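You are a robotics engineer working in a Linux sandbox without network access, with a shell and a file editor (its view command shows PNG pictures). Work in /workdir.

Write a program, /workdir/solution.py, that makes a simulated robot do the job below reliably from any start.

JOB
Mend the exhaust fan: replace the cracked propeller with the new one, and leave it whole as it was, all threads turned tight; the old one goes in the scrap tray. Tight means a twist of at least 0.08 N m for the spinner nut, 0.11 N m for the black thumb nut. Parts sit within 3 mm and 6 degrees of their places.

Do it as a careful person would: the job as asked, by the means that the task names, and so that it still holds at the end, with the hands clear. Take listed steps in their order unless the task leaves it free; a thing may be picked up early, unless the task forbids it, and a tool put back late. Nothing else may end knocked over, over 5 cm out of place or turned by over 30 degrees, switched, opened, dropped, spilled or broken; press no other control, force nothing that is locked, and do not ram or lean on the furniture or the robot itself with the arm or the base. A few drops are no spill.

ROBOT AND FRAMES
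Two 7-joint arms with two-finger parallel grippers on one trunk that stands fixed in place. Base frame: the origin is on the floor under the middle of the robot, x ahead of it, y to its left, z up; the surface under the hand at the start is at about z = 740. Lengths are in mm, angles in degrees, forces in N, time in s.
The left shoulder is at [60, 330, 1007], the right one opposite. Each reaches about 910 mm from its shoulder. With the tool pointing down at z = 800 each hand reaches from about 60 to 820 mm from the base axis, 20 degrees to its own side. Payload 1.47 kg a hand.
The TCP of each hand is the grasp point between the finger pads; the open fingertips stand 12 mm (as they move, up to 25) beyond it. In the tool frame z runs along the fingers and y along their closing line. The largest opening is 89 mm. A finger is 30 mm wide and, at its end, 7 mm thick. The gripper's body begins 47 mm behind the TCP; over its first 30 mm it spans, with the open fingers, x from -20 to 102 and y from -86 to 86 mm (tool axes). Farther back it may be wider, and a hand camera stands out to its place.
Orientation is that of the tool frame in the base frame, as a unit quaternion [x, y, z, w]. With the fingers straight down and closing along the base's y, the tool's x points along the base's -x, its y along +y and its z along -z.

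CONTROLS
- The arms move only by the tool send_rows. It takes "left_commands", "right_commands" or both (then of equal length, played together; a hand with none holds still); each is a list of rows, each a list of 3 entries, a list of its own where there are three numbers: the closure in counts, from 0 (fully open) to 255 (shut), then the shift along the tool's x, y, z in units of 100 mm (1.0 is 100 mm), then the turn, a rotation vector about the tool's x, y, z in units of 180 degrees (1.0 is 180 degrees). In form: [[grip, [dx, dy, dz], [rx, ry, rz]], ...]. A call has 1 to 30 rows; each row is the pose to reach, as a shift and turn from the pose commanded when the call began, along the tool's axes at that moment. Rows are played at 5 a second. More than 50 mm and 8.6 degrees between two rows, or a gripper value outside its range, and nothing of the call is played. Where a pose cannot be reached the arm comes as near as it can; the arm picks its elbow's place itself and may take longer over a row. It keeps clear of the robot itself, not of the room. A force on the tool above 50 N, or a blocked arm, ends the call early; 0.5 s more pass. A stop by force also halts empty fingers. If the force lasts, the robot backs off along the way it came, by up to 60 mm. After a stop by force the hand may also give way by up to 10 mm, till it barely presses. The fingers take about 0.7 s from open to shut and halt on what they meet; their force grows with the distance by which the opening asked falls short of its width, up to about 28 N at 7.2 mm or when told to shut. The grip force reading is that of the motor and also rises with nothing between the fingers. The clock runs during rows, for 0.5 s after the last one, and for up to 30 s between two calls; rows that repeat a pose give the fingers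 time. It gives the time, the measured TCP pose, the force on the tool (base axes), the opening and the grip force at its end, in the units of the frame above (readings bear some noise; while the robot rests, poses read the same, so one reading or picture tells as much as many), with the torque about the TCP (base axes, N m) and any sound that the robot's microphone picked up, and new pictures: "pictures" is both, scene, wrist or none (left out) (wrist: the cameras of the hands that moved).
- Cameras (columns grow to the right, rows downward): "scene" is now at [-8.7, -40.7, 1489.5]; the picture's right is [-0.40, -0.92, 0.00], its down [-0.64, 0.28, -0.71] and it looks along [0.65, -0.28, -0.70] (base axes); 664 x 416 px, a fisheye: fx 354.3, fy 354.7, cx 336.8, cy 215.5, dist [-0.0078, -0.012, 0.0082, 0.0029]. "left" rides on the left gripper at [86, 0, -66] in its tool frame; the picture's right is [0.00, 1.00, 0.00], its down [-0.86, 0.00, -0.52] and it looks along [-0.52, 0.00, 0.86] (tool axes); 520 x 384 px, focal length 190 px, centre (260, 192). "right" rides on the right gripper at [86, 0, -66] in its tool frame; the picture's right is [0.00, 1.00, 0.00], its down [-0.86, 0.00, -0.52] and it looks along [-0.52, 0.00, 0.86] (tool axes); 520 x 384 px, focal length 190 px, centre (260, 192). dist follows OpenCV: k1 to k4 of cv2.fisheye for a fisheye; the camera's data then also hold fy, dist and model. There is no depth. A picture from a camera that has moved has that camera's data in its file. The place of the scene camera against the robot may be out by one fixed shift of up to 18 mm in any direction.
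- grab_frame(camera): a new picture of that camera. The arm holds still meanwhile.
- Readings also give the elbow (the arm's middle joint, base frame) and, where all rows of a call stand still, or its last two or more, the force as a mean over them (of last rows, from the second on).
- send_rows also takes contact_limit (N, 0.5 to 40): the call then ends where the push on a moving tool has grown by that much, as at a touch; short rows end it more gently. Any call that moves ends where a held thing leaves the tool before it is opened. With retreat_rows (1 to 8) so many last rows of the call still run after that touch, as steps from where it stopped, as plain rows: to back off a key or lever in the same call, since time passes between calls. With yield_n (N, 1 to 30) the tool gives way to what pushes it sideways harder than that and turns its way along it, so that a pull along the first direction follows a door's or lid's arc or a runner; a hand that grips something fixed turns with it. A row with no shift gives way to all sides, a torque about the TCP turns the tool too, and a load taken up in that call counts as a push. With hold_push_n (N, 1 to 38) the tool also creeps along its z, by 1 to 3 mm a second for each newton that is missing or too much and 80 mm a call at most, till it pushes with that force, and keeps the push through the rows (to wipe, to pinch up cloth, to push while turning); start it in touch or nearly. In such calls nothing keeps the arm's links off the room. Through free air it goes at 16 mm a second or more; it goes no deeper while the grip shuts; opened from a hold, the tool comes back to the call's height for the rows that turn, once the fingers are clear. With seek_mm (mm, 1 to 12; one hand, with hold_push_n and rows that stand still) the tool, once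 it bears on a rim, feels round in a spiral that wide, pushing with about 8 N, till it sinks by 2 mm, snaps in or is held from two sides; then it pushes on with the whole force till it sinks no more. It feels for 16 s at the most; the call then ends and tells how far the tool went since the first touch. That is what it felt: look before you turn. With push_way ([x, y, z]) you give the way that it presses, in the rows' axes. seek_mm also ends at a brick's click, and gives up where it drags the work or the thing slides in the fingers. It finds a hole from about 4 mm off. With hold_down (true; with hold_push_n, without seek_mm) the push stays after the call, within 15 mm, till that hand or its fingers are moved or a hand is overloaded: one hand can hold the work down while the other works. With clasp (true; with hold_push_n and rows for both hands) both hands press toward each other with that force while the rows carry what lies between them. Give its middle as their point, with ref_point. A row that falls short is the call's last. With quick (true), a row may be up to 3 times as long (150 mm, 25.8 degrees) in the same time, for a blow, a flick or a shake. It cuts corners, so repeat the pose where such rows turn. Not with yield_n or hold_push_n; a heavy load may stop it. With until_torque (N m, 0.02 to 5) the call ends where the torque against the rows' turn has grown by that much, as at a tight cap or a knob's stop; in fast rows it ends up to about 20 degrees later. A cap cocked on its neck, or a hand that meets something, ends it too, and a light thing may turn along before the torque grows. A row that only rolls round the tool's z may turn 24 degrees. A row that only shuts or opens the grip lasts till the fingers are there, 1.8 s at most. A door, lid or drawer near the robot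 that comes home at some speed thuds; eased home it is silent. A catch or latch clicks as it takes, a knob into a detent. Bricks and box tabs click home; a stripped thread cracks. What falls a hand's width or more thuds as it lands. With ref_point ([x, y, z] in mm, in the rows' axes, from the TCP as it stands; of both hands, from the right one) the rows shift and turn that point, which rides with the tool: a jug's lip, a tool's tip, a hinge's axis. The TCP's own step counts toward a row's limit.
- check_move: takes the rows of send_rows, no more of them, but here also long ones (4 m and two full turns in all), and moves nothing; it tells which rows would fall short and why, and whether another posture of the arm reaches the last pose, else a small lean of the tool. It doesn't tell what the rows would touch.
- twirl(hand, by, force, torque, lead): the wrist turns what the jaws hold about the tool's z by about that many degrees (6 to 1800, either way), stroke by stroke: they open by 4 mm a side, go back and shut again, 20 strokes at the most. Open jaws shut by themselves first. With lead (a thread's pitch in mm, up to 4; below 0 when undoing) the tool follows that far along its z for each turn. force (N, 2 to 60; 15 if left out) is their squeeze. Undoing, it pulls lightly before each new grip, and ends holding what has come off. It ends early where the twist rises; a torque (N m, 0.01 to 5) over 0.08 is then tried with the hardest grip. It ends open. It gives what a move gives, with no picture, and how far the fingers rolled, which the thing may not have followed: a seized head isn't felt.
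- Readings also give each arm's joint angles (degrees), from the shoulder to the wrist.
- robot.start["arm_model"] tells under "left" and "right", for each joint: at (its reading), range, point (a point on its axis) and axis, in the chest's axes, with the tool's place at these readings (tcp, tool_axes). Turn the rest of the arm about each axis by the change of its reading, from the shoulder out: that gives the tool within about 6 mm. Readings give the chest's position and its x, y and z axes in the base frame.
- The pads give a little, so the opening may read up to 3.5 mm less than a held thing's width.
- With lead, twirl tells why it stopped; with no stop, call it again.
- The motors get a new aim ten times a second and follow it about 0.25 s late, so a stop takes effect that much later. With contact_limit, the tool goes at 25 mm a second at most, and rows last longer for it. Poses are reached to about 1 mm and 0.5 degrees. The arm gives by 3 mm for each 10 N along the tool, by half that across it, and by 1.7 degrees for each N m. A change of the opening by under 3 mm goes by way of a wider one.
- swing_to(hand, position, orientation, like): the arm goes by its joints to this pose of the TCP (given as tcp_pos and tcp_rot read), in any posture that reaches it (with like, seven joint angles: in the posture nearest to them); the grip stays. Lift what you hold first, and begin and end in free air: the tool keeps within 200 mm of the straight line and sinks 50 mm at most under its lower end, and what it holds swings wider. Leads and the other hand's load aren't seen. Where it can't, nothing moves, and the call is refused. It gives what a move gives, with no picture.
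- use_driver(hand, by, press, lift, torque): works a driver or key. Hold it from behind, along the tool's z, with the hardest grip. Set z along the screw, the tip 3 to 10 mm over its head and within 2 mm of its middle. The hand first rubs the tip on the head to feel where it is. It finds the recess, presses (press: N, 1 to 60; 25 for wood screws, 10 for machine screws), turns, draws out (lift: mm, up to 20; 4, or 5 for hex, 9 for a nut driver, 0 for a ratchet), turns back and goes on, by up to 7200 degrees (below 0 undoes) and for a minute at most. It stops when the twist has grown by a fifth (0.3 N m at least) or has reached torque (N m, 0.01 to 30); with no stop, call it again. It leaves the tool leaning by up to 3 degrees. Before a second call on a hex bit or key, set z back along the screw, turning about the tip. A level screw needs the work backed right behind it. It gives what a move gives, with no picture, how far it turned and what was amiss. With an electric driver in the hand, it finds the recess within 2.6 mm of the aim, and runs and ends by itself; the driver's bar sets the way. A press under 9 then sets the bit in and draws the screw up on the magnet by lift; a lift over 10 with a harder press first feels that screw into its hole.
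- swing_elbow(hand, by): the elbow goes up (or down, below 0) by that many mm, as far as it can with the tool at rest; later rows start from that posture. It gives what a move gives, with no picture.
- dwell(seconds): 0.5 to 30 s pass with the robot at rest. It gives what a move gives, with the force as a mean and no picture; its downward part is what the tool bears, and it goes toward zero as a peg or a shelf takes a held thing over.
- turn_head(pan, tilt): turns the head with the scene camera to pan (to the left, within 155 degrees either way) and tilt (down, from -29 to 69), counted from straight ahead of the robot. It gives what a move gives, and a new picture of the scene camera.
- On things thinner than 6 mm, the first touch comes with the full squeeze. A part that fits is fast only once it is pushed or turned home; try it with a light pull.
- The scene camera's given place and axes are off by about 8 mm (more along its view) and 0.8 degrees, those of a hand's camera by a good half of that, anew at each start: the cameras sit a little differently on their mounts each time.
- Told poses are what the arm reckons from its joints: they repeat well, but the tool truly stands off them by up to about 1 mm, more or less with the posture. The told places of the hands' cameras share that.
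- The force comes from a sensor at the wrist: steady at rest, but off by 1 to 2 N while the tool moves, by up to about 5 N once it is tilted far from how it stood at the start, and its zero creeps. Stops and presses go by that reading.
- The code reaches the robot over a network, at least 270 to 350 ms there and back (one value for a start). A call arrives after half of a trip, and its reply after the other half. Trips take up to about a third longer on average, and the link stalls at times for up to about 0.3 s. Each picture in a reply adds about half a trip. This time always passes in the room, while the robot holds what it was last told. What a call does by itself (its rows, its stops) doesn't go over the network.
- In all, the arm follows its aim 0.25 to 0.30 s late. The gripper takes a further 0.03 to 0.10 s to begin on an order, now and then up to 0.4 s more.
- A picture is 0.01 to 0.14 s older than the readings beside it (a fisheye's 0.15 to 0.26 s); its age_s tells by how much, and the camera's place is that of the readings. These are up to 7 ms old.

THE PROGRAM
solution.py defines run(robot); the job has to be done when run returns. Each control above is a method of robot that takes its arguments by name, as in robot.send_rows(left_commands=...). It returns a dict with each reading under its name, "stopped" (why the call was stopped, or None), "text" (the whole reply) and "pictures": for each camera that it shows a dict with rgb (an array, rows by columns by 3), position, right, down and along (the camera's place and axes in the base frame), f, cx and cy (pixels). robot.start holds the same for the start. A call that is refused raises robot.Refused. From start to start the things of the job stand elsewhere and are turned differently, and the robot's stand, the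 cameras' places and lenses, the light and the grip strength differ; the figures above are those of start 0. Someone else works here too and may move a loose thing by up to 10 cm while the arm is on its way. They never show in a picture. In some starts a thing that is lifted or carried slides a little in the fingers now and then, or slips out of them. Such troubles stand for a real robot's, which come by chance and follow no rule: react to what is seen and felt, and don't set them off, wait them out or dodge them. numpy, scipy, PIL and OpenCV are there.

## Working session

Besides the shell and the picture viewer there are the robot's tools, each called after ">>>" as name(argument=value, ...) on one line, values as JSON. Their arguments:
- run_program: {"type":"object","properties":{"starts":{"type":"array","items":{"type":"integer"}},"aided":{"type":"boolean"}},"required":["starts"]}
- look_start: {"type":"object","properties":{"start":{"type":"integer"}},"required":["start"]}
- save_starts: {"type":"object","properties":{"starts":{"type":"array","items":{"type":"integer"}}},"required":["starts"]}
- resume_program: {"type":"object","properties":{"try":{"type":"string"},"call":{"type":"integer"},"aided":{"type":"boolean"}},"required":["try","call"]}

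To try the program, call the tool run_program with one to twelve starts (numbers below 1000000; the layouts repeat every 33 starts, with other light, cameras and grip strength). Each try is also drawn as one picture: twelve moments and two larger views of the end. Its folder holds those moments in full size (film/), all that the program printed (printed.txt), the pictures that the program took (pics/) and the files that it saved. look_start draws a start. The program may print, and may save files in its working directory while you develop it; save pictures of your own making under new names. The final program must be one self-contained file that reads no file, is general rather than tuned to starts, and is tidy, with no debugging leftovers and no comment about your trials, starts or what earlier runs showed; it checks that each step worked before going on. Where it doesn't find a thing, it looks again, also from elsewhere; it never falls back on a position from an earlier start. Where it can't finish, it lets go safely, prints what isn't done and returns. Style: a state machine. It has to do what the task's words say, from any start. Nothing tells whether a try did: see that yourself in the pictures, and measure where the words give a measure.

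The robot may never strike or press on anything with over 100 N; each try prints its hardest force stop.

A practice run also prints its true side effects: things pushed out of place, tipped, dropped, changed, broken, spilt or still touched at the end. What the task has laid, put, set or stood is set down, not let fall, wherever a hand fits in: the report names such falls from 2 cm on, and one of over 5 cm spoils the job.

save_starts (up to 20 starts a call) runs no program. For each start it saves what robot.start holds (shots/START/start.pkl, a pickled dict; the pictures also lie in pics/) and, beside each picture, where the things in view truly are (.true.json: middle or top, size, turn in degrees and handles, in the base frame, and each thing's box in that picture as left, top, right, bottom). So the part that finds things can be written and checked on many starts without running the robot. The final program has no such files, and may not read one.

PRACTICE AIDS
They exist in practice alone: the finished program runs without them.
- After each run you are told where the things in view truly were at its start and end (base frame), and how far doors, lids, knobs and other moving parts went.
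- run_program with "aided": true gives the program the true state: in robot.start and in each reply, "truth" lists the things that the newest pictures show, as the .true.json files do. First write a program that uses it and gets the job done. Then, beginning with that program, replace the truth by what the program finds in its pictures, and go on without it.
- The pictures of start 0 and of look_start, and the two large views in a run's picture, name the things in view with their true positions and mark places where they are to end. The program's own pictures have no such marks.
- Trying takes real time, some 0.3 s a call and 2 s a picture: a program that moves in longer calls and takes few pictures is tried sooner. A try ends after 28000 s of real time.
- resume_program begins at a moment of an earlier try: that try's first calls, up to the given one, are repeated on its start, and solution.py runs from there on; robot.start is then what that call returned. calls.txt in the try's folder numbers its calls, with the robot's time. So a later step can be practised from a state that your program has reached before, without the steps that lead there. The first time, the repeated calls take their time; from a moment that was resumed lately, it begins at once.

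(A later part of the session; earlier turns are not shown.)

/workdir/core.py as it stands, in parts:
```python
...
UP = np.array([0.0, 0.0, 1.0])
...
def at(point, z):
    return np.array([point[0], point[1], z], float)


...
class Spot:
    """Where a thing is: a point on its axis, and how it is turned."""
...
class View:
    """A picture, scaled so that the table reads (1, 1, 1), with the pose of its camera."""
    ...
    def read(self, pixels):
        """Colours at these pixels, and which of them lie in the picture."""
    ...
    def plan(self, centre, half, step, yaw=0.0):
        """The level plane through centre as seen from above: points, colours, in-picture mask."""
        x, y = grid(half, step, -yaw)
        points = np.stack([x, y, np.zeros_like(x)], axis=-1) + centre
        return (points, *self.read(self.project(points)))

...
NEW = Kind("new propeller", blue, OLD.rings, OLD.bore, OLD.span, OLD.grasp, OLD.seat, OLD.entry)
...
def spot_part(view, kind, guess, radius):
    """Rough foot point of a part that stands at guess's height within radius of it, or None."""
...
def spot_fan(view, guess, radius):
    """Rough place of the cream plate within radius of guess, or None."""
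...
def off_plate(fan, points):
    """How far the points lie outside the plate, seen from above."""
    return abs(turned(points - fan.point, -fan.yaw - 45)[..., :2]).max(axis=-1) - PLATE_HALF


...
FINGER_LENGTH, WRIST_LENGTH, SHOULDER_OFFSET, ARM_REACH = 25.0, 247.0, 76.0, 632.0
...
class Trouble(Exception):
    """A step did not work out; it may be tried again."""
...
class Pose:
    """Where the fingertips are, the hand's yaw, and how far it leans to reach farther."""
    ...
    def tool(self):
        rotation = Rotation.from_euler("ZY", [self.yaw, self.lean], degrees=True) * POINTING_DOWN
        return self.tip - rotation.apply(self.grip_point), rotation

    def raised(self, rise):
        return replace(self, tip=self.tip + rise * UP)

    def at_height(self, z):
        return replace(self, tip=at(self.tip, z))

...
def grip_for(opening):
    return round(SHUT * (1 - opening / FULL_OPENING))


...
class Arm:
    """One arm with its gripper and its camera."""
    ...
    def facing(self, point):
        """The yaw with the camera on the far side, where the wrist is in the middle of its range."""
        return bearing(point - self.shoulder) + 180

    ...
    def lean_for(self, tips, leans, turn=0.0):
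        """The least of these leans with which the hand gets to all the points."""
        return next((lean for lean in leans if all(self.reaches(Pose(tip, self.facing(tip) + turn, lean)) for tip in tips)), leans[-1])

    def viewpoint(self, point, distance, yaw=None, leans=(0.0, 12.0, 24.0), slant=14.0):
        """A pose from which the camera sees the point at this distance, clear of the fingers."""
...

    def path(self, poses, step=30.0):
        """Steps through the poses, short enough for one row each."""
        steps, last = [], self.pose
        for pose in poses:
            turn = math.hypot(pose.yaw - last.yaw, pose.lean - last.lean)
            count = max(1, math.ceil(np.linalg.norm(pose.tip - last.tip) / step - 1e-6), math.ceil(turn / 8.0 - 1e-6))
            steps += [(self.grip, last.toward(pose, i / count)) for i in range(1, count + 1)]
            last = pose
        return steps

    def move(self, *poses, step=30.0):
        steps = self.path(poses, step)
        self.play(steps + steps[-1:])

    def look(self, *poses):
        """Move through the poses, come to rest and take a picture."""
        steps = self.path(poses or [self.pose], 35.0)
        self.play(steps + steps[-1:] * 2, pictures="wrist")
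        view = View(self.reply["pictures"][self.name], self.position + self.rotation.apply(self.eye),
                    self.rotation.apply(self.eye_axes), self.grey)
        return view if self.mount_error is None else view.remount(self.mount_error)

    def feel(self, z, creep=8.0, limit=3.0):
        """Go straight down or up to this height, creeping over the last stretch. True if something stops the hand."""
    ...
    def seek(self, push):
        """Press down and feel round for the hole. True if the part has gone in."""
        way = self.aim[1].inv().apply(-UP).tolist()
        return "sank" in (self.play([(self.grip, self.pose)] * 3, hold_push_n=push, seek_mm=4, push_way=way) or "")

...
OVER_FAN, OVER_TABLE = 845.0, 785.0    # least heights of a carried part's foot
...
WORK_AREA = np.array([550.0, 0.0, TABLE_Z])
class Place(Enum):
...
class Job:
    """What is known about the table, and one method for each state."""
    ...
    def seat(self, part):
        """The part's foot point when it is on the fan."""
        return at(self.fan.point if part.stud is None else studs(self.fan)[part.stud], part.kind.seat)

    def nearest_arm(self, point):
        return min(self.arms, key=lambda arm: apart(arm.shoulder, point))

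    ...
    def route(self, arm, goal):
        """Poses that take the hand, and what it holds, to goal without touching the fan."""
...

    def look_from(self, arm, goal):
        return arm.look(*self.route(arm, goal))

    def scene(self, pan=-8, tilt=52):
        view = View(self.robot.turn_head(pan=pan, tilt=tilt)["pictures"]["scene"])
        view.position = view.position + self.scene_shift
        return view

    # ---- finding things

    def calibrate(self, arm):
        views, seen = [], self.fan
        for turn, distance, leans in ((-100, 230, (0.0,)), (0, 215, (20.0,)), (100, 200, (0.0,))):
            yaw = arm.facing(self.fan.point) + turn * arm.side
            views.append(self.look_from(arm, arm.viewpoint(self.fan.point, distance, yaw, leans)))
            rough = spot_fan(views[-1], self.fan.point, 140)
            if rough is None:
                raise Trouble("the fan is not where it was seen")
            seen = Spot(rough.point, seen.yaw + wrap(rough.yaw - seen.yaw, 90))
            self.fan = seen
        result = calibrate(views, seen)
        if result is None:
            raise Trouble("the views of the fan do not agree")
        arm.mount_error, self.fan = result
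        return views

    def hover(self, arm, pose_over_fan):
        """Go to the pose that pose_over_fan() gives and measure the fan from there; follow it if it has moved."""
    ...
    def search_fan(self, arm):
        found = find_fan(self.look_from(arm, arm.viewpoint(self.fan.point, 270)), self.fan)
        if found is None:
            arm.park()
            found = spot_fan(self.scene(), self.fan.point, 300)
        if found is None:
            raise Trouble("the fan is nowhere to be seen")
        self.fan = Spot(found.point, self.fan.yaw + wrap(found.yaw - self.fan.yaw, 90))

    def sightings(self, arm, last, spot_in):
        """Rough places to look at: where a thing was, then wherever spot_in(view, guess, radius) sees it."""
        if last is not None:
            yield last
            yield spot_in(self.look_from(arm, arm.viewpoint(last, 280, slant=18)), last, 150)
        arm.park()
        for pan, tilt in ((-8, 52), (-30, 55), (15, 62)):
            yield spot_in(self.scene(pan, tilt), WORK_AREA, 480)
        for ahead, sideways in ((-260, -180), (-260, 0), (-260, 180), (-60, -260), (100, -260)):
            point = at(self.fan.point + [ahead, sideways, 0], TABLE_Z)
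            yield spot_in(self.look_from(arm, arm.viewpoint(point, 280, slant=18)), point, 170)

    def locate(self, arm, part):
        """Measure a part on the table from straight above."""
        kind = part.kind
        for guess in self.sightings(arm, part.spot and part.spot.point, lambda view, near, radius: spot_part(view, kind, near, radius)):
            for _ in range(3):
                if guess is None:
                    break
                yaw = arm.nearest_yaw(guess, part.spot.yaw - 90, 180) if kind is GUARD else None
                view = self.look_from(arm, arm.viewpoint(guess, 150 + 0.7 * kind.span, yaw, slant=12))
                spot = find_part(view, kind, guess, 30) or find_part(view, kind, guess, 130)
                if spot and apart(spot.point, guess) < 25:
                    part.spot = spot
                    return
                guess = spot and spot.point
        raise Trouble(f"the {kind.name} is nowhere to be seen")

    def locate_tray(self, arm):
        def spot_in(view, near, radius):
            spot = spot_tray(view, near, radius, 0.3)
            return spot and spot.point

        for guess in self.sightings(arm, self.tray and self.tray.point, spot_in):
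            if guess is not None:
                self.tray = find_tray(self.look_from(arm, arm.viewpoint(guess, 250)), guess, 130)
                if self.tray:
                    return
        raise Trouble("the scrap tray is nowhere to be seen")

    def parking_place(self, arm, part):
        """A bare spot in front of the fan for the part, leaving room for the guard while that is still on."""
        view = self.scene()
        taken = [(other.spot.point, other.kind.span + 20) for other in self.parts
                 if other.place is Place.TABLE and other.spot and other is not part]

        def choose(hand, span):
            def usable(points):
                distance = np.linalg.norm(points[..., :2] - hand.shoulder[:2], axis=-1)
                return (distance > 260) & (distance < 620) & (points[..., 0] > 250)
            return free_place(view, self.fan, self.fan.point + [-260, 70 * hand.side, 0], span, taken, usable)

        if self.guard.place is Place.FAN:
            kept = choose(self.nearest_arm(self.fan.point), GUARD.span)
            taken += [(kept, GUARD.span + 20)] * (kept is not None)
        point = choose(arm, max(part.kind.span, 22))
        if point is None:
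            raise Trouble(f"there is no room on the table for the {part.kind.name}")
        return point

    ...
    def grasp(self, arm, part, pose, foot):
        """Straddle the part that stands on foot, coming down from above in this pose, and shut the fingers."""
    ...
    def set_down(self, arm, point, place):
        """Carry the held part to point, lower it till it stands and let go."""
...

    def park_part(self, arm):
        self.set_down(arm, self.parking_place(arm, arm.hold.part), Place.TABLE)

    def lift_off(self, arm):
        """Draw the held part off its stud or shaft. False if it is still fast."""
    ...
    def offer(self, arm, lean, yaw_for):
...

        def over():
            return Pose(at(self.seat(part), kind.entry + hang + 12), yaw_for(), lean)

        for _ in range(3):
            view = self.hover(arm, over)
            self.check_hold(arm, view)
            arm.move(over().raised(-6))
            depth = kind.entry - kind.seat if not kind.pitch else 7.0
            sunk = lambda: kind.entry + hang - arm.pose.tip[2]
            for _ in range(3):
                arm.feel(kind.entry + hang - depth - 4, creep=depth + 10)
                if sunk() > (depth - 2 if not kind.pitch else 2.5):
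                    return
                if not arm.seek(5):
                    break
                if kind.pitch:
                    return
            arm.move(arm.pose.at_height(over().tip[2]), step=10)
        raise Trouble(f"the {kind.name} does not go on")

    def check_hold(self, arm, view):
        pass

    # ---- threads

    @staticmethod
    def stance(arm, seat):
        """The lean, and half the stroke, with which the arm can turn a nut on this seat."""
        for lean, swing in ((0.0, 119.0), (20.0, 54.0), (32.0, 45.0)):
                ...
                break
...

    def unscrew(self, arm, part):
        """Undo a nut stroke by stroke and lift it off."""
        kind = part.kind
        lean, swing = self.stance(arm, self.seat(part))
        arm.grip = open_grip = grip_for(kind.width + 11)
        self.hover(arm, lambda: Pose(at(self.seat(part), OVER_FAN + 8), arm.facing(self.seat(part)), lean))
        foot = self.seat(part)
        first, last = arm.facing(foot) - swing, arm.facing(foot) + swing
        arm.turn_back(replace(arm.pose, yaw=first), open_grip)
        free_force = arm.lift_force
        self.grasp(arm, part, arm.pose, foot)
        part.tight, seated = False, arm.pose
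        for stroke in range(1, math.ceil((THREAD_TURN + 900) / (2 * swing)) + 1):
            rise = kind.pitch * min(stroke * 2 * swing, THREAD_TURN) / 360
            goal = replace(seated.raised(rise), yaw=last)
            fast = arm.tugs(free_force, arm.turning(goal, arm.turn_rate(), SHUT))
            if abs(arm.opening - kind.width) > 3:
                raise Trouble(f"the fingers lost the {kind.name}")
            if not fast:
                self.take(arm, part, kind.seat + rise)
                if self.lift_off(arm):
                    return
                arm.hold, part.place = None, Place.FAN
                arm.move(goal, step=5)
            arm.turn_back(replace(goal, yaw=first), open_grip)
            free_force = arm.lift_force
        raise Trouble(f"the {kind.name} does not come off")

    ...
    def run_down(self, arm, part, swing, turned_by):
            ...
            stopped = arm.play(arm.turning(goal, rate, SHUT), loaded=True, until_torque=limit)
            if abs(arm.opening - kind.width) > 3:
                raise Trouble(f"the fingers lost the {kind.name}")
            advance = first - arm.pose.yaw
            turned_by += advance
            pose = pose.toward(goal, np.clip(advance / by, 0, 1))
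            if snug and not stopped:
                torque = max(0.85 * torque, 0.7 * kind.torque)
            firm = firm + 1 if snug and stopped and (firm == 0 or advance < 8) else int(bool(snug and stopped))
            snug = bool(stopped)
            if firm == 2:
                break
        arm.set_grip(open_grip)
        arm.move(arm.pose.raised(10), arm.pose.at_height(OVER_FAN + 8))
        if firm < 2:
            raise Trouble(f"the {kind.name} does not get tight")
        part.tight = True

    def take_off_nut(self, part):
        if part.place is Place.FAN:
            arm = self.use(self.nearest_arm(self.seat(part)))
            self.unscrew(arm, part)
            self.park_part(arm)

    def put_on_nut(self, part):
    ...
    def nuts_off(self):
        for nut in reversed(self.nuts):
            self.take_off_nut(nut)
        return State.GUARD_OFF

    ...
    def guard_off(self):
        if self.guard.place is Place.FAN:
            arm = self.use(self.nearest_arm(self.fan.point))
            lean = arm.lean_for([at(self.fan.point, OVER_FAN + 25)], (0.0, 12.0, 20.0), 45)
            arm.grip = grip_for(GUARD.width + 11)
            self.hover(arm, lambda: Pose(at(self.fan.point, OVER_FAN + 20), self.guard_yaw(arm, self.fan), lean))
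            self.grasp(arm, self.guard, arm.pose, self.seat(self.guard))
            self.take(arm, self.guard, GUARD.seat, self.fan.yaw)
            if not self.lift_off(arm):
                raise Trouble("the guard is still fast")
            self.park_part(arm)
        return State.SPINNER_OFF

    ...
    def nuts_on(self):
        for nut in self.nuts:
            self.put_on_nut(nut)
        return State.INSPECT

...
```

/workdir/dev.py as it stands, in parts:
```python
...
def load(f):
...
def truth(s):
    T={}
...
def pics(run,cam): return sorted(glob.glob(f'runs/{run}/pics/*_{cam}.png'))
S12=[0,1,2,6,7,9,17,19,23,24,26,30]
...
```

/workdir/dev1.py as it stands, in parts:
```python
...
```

```bash
cd /workdir && python3 - <<'EOF'
p='src/p4_job.py'; s=open(p).read()
def rep(a,b,n=1):
    global s
    assert s.count(a)>=1,a
    s=s.replace(a,b)
rep('''    def look_from(self, arm, goal):
        return arm.look(*self.route(arm, goal))
''','''    def look_from(self, arm, goal):
        return arm.look(*self.route(arm, goal))

    def look_at(self, arm, point, distance, **options):
        """A picture of the point from about this far, with the fingers kept above the fan."""
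        pose = arm.viewpoint(point, distance, **options)
        while off_plate(self.fan, pose.tip) < 110 and pose.tip[2] < OVER_FAN:
            distance += 10
            pose = arm.viewpoint(point, distance, **options)
        return self.look_from(arm, pose)
''')
rep("self.look_from(arm, arm.viewpoint(self.fan.point, distance, yaw, leans))","self.look_at(arm, self.fan.point, distance, yaw=yaw, leans=leans)")
rep("self.look_from(arm, arm.viewpoint(self.fan.point, 270))","self.look_at(arm, self.fan.point, 270)")
rep("self.look_from(arm, arm.viewpoint(last, 280, slant=18))","self.look_at(arm, last, 280, slant=18)")
rep("self.look_from(arm, arm.viewpoint(point, 280, slant=18))","self.look_at(arm, point, 280, slant=18)")
rep("self.look_from(arm, arm.viewpoint(guess, 150 + 0.7 * kind.span, yaw, slant=12))","self.look_at(arm, guess, 150 + 0.7 * kind.span, yaw=yaw, slant=12)")
rep("self.look_from(arm, arm.viewpoint(guess, 250))","self.look_at(arm, guess, 250)")
a=s.index("        def over():"); b=s.index("    def check_hold")
s=s[:a]+'''        def over():
            return Pose(at(self.seat(part), kind.entry + hang + 22), yaw_for(), lean)

        for _ in range(3):
            self.check_hold(arm, self.hover(arm, over))
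            arm.move(over().raised(-14))
            arm.feel(kind.entry + hang - 8, creep=13)
            if arm.pose.tip[2] < kind.entry + hang - 1.8 or arm.seek(5):
                if kind.pitch or self.push_home(arm):
                    return
            arm.move(arm.pose.at_height(over().tip[2]), step=8)
        raise Trouble(f"the {kind.name} does not go on")

    @staticmethod
    def push_home(arm):
        """Lower the entered part to its seat. False if it sticks on the way."""
        level = arm.hold.part.kind.seat + arm.hold.hang
        for _ in range(3):
            arm.feel(level - 5, creep=10)
            if arm.pose.tip[2] < level + 2.5:
                return True
            arm.seek(5)
        return False

'''+s[b:]
rep("            firm = firm + 1 if snug and stopped and (firm == 0 or advance < 8) else int(bool(snug and stopped))\n","            firm = firm + 1 if snug and stopped else 0\n")
rep('''    def park_part(self, arm):
        self.set_down(arm, self.parking_place(arm, arm.hold.part), Place.TABLE)

''','')
rep('''    def unscrew(self, arm, part):
        """Undo a nut stroke by stroke and lift it off."""
        kind = part.kind
        lean, swing = self.stance(arm, self.seat(part))
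        arm.grip = open_grip = grip_for(kind.width + 11)
        self.hover(arm, lambda: Pose(at(self.seat(part), OVER_FAN + 8), arm.facing(self.seat(part)), lean))
        foot = self.seat(part)
''','''    def unscrew(self, arm, part, swing):
        """From above a nut, undo it stroke by stroke and lift it off."""
        kind, foot, open_grip = part.kind, self.seat(part), grip_for(part.kind.width + 11)
''')
rep('''            self.unscrew(arm, part)
            self.park_part(arm)
''','''            lean, swing = self.stance(arm, self.seat(part))
            arm.grip = grip_for(part.kind.width + 11)
            self.hover(arm, lambda: Pose(at(self.seat(part), OVER_FAN + 5), arm.facing(self.seat(part)), lean))
            point = self.parking_place(arm, part)
            self.unscrew(arm, part, swing)
            self.set_down(arm, point, Place.TABLE)
''')
rep('''            self.grasp(arm, self.guard, arm.pose''','''            point = self.parking_place(arm, self.guard)
            self.grasp(arm, self.guard, arm.pose''')
rep("            self.park_part(arm)\n","            self.set_down(arm, point, Place.TABLE)\n")
rep("        if self.guard.place is Place.FAN:\n            kept","        if self.guard.place is Place.FAN and part is not self.guard:\n            kept")
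rep("for nut in reversed(self.nuts):","for nut in self.nuts:")
open(p,'w').write(s)
p='src/p3_arm.py'; s=open(p).read()
rep("def path(self, poses, step=30.0)","def path(self, poses, step=35.0)")
rep("def move(self, *poses, step=30.0)","def move(self, *poses, step=35.0)")
rep("self.path(poses or [self.pose], 35.0)","self.path(poses or [self.pose])")
open(p,'w').write(s)
EOF
python3 build.py devlog.py dev1.py && cat > t8.py <<'EOF'
from dev import *
from core import *
import core,pickle
# parking places on the 12 scene pictures
ims=[]
for s in S12:
    class R: start=pickle.load(open(f'shots/{s}/start.pkl','rb'))
    j=Job(R); T=truth(s); c=at(T['exhaust fan']['centre'],802)
    sv=View(load(pics(f'010_start{s}','scene')[1])); f=spot_fan(sv,WORK_AREA,420); sv.position=sv.position+c-f.point
    j.fan=Spot(c,135); j.scene=lambda:sv; j.new.spot=Spot(spot_part(sv,NEW,WORK_AREA,480))
    P,rgb,seen=sv.plan(np.array([500,c[1]+30,740.]),450,2.0); im=np.clip(rgb*seen[...,None]*120,0,255).astype(np.uint8)[::-1,::-1,::-1].copy()
    o=[]
    for part in j.parts[:4]:
        arm=j.nearest_arm(j.seat(part)); p=j.parking_place(arm,part); part.place=Place.TABLE; part.spot=Spot(p)
        cv2.circle(im,(int(225-(p[1]-c[1]-30)/2),int(225-(p[0]-500)/2)),int(part.kind.span/2),(0,0,255) if arm.side>0 else (255,0,0),2)
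        o.append((arm.name[0],j.stance(arm,j.seat(part))[0]))
    print(s,c[:2],o,j.right.lean_for([at(c,870)],(0.,12.,20.)))
    ims.append(im)
cv2.imwrite('v/a.png',np.vstack([np.hstack(ims[i:i+4]) for i in (0,4,8)]))
EOF
python3 t8.py
```

```text
0 [600. 140.] [('l', 0.0), ('l', 0.0), ('l', 0.0), ('l', 0.0)] 12.0
1 [650.  90.] [('l', 0.0), ('l', 32.0), ('l', 0.0), ('l', 0.0)] 12.0
2 [600.  40.] [('l', 0.0), ('r', 0.0), ('l', 0.0), ('l', 0.0)] 0.0
6 [600. 140.] [('l', 0.0), ('l', 0.0), ('l', 0.0), ('l', 0.0)] 12.0
7 [650.  90.] [('l', 0.0), ('l', 32.0), ('l', 0.0), ('l', 0.0)] 12.0
9 [650. -10.] [('l', 0.0), ('r', 20.0), ('r', 0.0), ('r', 0.0)] 0.0
17 [600. -60.] [('l', 0.0), ('r', 0.0), ('r', 0.0), ('r', 0.0)] 0.0
19 [650.  40.] [('l', 0.0), ('r', 20.0), ('l', 0.0), ('l', 0.0)] 12.0
23 [650. -60.] [('l', 0.0), ('r', 20.0), ('r', 0.0), ('r', 0.0)] 0.0
24 [650.  90.] [('l', 0.0), ('l', 32.0), ('l', 0.0), ('l', 0.0)] 12.0
26 [600.  40.] [('l', 0.0), ('r', 0.0), ('l', 0.0), ('l', 0.0)] 0.0
30 [600. -10.] [('l', 0.0), ('r', 0.0), ('r', 0.0), ('r', 0.0)] 0.0
```

View /workdir/v/a.png

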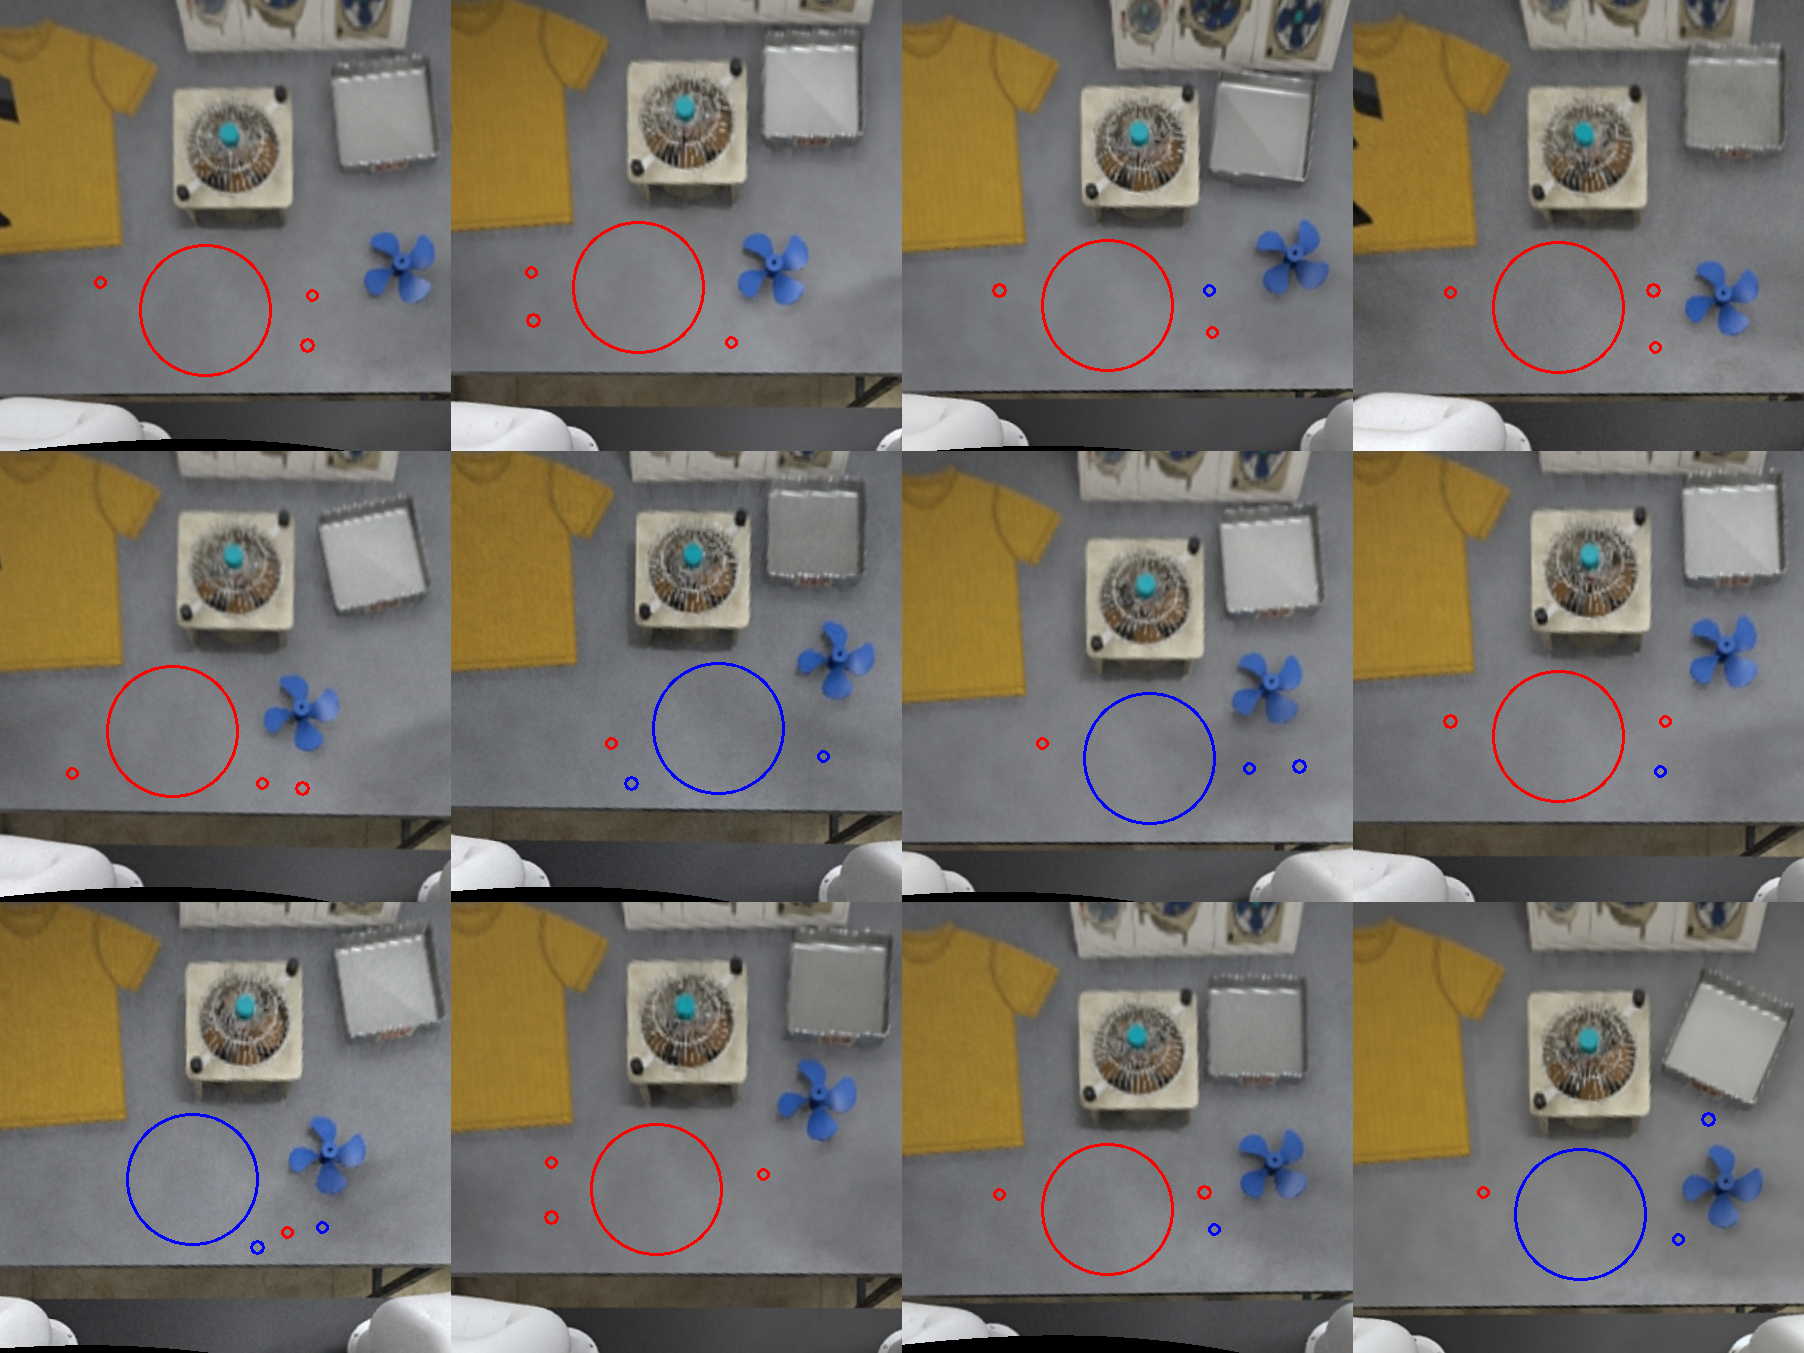

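```bash
cd /workdir && python3 - <<'EOF'
from core import *
import pickle
class R: start=pickle.load(open('shots/1/start.pkl','rb'))
a=Arm(R,'left')
def st(pose):
    position, rotation = pose.tool()
    w = position - rotation.apply(WRIST_LENGTH * UP) - a.shoulder
    return round(math.hypot(math.hypot(*w[:2]) - SHOULDER_OFFSET, w[2]))
p=np.array([736,4,0.])
for lean in (20,22,25):
  for sw in (0,46,50,54.6):
    print(lean,sw,[st(Pose(at(p,z),a.facing(p)+sw,lean)) for z in (809,816,826,850)])
EOF
```

```text
20 0 [589, 590, 591, 595]
20 46 [619, 619, 621, 624]
20 50 [624, 624, 626, 629]
20 54.6 [630, 630, 631, 635]
22 0 [580, 581, 582, 586]
22 46 [613, 614, 615, 618]
22 50 [619, 619, 620, 624]
22 54.6 [625, 626, 627, 630]
25 0 [567, 568, 569, 573]
25 46 [605, 606, 607, 610]
25 50 [611, 612, 613, 616]
25 54.6 [619, 620, 621, 624]
```

```bash
cd /workdir && ls && cat build.py && cat src/p0_head.py && cat src/p1_view.py
```

```text
build.py
core.py
dev.py
dev1.py
devlog.py
ex1.py
ex2.py
ex3.py
ex4.py
ex5.py
ex6.py
ex7.py
lib0.py
mont.py
pics
runs
shots
solution.py
src
start0
t1.py
t2.py
t3.py
t4.py
t5.py
t6.py
t7.py
t8.py
tools_list.py
v
import glob,sys
src=''.join(open(f).read() for f in sorted(glob.glob('/workdir/src/p*.py')))
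open('/workdir/core.py','w').write(src)
if len(sys.argv)>1:
    extra=''.join(open(f).read() for f in sys.argv[1:] if f!='final')
    open('/workdir/solution.py','w').write(src+extra)
"""Mend the exhaust fan: swap the cracked propeller for the new one.

Lengths are in mm, angles in degrees and forces in N, all in the robot's base frame.
"""
import math
from dataclasses import dataclass, replace
from enum import Enum

import cv2
import numpy as np
from scipy.optimize import least_squares
from scipy.spatial.transform import Rotation

UP = np.array([0.0, 0.0, 1.0])

# The fan and the things round it. Heights of the fan's features are given above the floor.
TABLE_Z = 740.0
PLATE_Z, PLATE_HALF, PLATE_CORNER = 802.0, 105.0, 14.0
STUD_RADIUS, STUD_TOP = 121.6, 813.0
GUARD_RING, TAB_HALF, TAB_THICKNESS = 87.5, 7.5, 2.0
TRAY_HALF, TRAY_FLOOR, TRAY_RIM = 95.0, 744.0, 765.0


# ---------------------------------------------------------------- geometry

def unit(angle):
    """Level unit vector (or vectors) with this bearing."""
    angle = np.radians(angle)
    return np.stack([np.cos(angle), np.sin(angle), np.zeros_like(angle)], axis=-1)


def bearing(vector):
    return math.degrees(math.atan2(vector[1], vector[0]))


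def wrap(angle, period=360.0):
    return (angle + period / 2) % period - period / 2


def at(point, z):
    return np.array([point[0], point[1], z], float)


def apart(a, b):
    """Level distance between two points."""
    return math.hypot(a[0] - b[0], a[1] - b[1])


@dataclass
class Spot:
    """Where a thing is: a point on its axis, and how it is turned."""
    point: np.ndarray
    yaw: float = 0.0


# ---------------------------------------------------------------- pictures

def ramp(value, low, high):
    return np.clip((value - low) / (high - low), 0.0, 1.0)


def shares(rgb):
    """Each colour channel against the mean of the three, and that mean (1 is the table's)."""
    level = rgb.mean(axis=-1)
    share = rgb / (level[..., None] + 0.04)
    return share[..., 0], share[..., 1], share[..., 2], level


def cream(rgb):
    r, g, b, level = shares(rgb)
    return ramp(r - b, 0.05, 0.10) * ramp(r - b, 0.42, 0.30) * ramp(level, 0.62, 0.82)


def teal(rgb):
    r, g, b, _ = shares(rgb)
    return ramp(g - r, 0.35, 0.65) * ramp(b - g, 0.35, 0.20)


def blue(rgb):
    r, g, b, _ = shares(rgb)
    return ramp(b - r, 0.22, 0.42) * ramp(b - g, 0.15, 0.28)


def brown(rgb):
    r, g, b, _ = shares(rgb)
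    return ramp(r - g, 0.16, 0.26) * ramp(r - g, 0.85, 0.65) * ramp(b, 0.30, 0.42) * ramp(g - b, 0.08, 0.16)


def red(rgb):
    r, g, b, _ = shares(rgb)
    return ramp(r - g, 0.45, 0.80) * ramp(g - b, 0.30, 0.15)


def black(rgb):
    r, _, b, level = shares(rgb)
    return ramp(level, 0.62, 0.48) * ramp(abs(r - b), 0.40, 0.25)


def white(rgb):
    r, _, b, level = shares(rgb)
    return ramp(level, 1.15, 1.35) * ramp(r - b, 0.13, 0.08)


def table_colour(rgb):
    """The colour of the grey that fills most of a picture."""
    pixels = rgb[::3, ::3].reshape(-1, 3).astype(np.float32) + 1
    level = pixels.mean(axis=1)
    grey = pixels[(np.ptp(pixels, axis=1) < 0.18 * level) & (level > 50) & (level < 180)]
    if len(grey) < 200:
        return np.full(3, 120.0, np.float32)
    level = grey.mean(axis=1, keepdims=True)
    return np.median(grey / level, axis=0) * np.median(level)


class View:
    """A picture, scaled so that the table reads (1, 1, 1), with the pose of its camera."""

    def __init__(self, picture, position=None, axes=None, grey=None):
        self.picture = picture
        self.grey = table_colour(picture["rgb"]) if grey is None else grey
        self.rgb = picture["rgb"].astype(np.float32) / self.grey.astype(np.float32)
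        self.told_position = np.array(picture["position"] if position is None else position, float)
        self.told_axes = np.array([picture[k] for k in ("right", "down", "along")] if axes is None else axes, float)
        self.position, self.axes = self.told_position, self.told_axes

    def remount(self, error):
        """Apply a mounting error: a shift and a turn, both in the camera's own axes."""
        self.position = self.told_position + error[:3] @ self.told_axes
        self.axes = cv2.Rodrigues(np.radians(error[3:]))[0].T @ self.told_axes
        return self

    def project(self, points):
        q = (points - self.position) @ self.axes.T
        p = self.picture
        if p.get("model") == "fisheye":
            radius = np.hypot(q[..., 0], q[..., 1]) + 1e-9
            angle = np.arctan2(radius, q[..., 2])
            scale = angle * np.polyval([*p["dist"][::-1], 1.0], angle ** 2) / radius
        else:
            scale = 1.0 / np.maximum(q[..., 2], 1e-3)
        return np.stack([p["cx"] - 0.5 + p["f"] * q[..., 0] * scale,
                         p["cy"] - 0.5 + p.get("fy", p["f"]) * q[..., 1] * scale], axis=-1)

    def read(self, pixels):
        """Colours at these pixels, and which of them lie in the picture."""
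        pixels = np.clip(pixels, -10, 10000).astype(np.float32)
        flat = pixels.reshape(-1, pixels.shape[-2], 2)
        rgb = cv2.remap(self.rgb, flat, None, cv2.INTER_LINEAR, borderMode=cv2.BORDER_REPLICATE)
        rows, columns = self.rgb.shape[:2]
        seen = (pixels >= 0).all(axis=-1) & (pixels[..., 0] <= columns - 1) & (pixels[..., 1] <= rows - 1)
        return rgb.reshape(*pixels.shape[:-1], 3), seen

    def share(self, colour, points):
        """How much of this colour lies at those of the points that are in the picture."""
        rgb, seen = self.read(self.project(points))
        return float(colour(rgb)[seen].mean()) if seen.any() else 0.0

    def plan(self, centre, half, step, yaw=0.0):
        """The level plane through centre as seen from above: points, colours, in-picture mask."""
        x, y = grid(half, step, -yaw)
        points = np.stack([x, y, np.zeros_like(x)], axis=-1) + centre
        return (points, *self.read(self.project(points)))

    def edges(self, points, normals, reach, border):
        """Look along each normal for an edge that border(inner, outer) likes.

        Gives the edges' pixels, their normals in the picture and which points had one.
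        """
        pixels = self.project(points)
        along = self.project(points + 0.5 * np.cross(UP, normals)) - pixels
        across = np.stack([along[:, 1], -along[:, 0]], axis=1)
        across *= np.sign(((self.project(points + 0.5 * normals) - pixels) * across).sum(axis=1))[:, None]
        across /= np.linalg.norm(across, axis=1, keepdims=True) + 1e-9
        ticks = np.arange(-reach - 2.0, reach + 2.01, 0.5)
        rgb, seen = self.read(pixels[:, None] + ticks[:, None] * across[:, None])
        slope = np.linalg.norm(rgb[:, 5:-3] - rgb[:, 3:-5], axis=-1)
        fit = border(rgb[:, :-8], rgb[:, 8:]) * seen[:, :-8] * seen[:, 8:]
        ticks = ticks[4:-4]
        score = slope * fit * (1 - 0.4 * (ticks / reach) ** 2)
        index, best = np.arange(len(points)), score.argmax(axis=1)
        near = np.clip(best[:, None] + np.arange(-3, 4), 0, len(ticks) - 1)
        weight = np.maximum(slope[index[:, None], near] - 0.4 * slope[index, best, None], 0) + 1e-9
        offset = (weight * ticks[near]).sum(axis=1) / weight.sum(axis=1)
        return pixels + offset[:, None] * across, across, (score[index, best] > 0.025) & (fit[index, best] > 0.3)


def fit_outline(views, outline, start, spread, border, reaches):
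    """Fit outline(values, view) -> (points, normals) to the edges in the views.

    spread says how far each value may lie from its start; reaches are the search widths in
    pixels, round by round. Gives the values and which points of the outline an edge agrees with.
    """
    start, spread = np.array(start, float), np.array(spread, float)
    values = start

    def misses(trial):
        return np.concatenate([((view.project(outline(trial, view)[0]) - pixels) * across).sum(axis=1)
                               for view, (pixels, across, _) in zip(views, found)])

    for reach in reaches:
        found = [view.edges(*outline(values, view), reach, border) for view in views]
        usable = np.concatenate([f[2] for f in found])
        scale = max(0.35, reach / 8)

        def residuals(trial):
            miss = misses(trial)[usable] / scale
            return np.concatenate([np.sign(miss) * np.sqrt(np.log1p(miss ** 2)), (trial - start) / spread])

        values = least_squares(residuals, values, method="lm", xtol=1e-5, ftol=1e-4, max_nfev=40 * len(start)).x
    return values, usable & (abs(misses(values)) < 0.9)


def rounded_square(half, corner, spacing):
    """Points and outward normals of a square with round corners, about the origin."""
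    run = np.linspace(corner - half, half - corner, round(2 * (half - corner) / spacing) + 1)
    bend = np.array([22.5, 45.0, 67.5])
    points, normals = [], []
    for side in (0.0, 90.0, 180.0, 270.0):
        out, on = unit(side), unit(side + 90)
        points += [half * out + run[:, None] * on, (half - corner) * (out + on) + corner * unit(side + bend)]
        normals += [np.tile(out, (len(run), 1)), unit(side + bend)]
    return np.concatenate(points), np.concatenate(normals)


def turned(vectors, yaw):
    return vectors @ np.array([unit(yaw), unit(yaw + 90), UP])


def match(field, kernel):
    """Sum of field under kernel, with the kernel's middle on each cell."""
    return cv2.filter2D(field.astype(np.float32), -1, kernel.astype(np.float32), borderType=cv2.BORDER_CONSTANT)


def grid(half, step, yaw=0.0):
    """Coordinates of a square grid's cells in axes turned by yaw."""
    ticks = np.arange(-round(half / step), round(half / step) + 1) * step
    x, y = np.meshgrid(ticks, ticks, indexing="ij")
    c, s = unit(yaw)[:2]
    return c * x + s * y, c * y - s * x


def contrast(inside, outside):
    return inside / inside.sum() - outside / outside.sum()


def peak(score, points):
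    index = np.unravel_index(score.argmax(), score.shape)
    return float(score[index]), points[index].copy()
```

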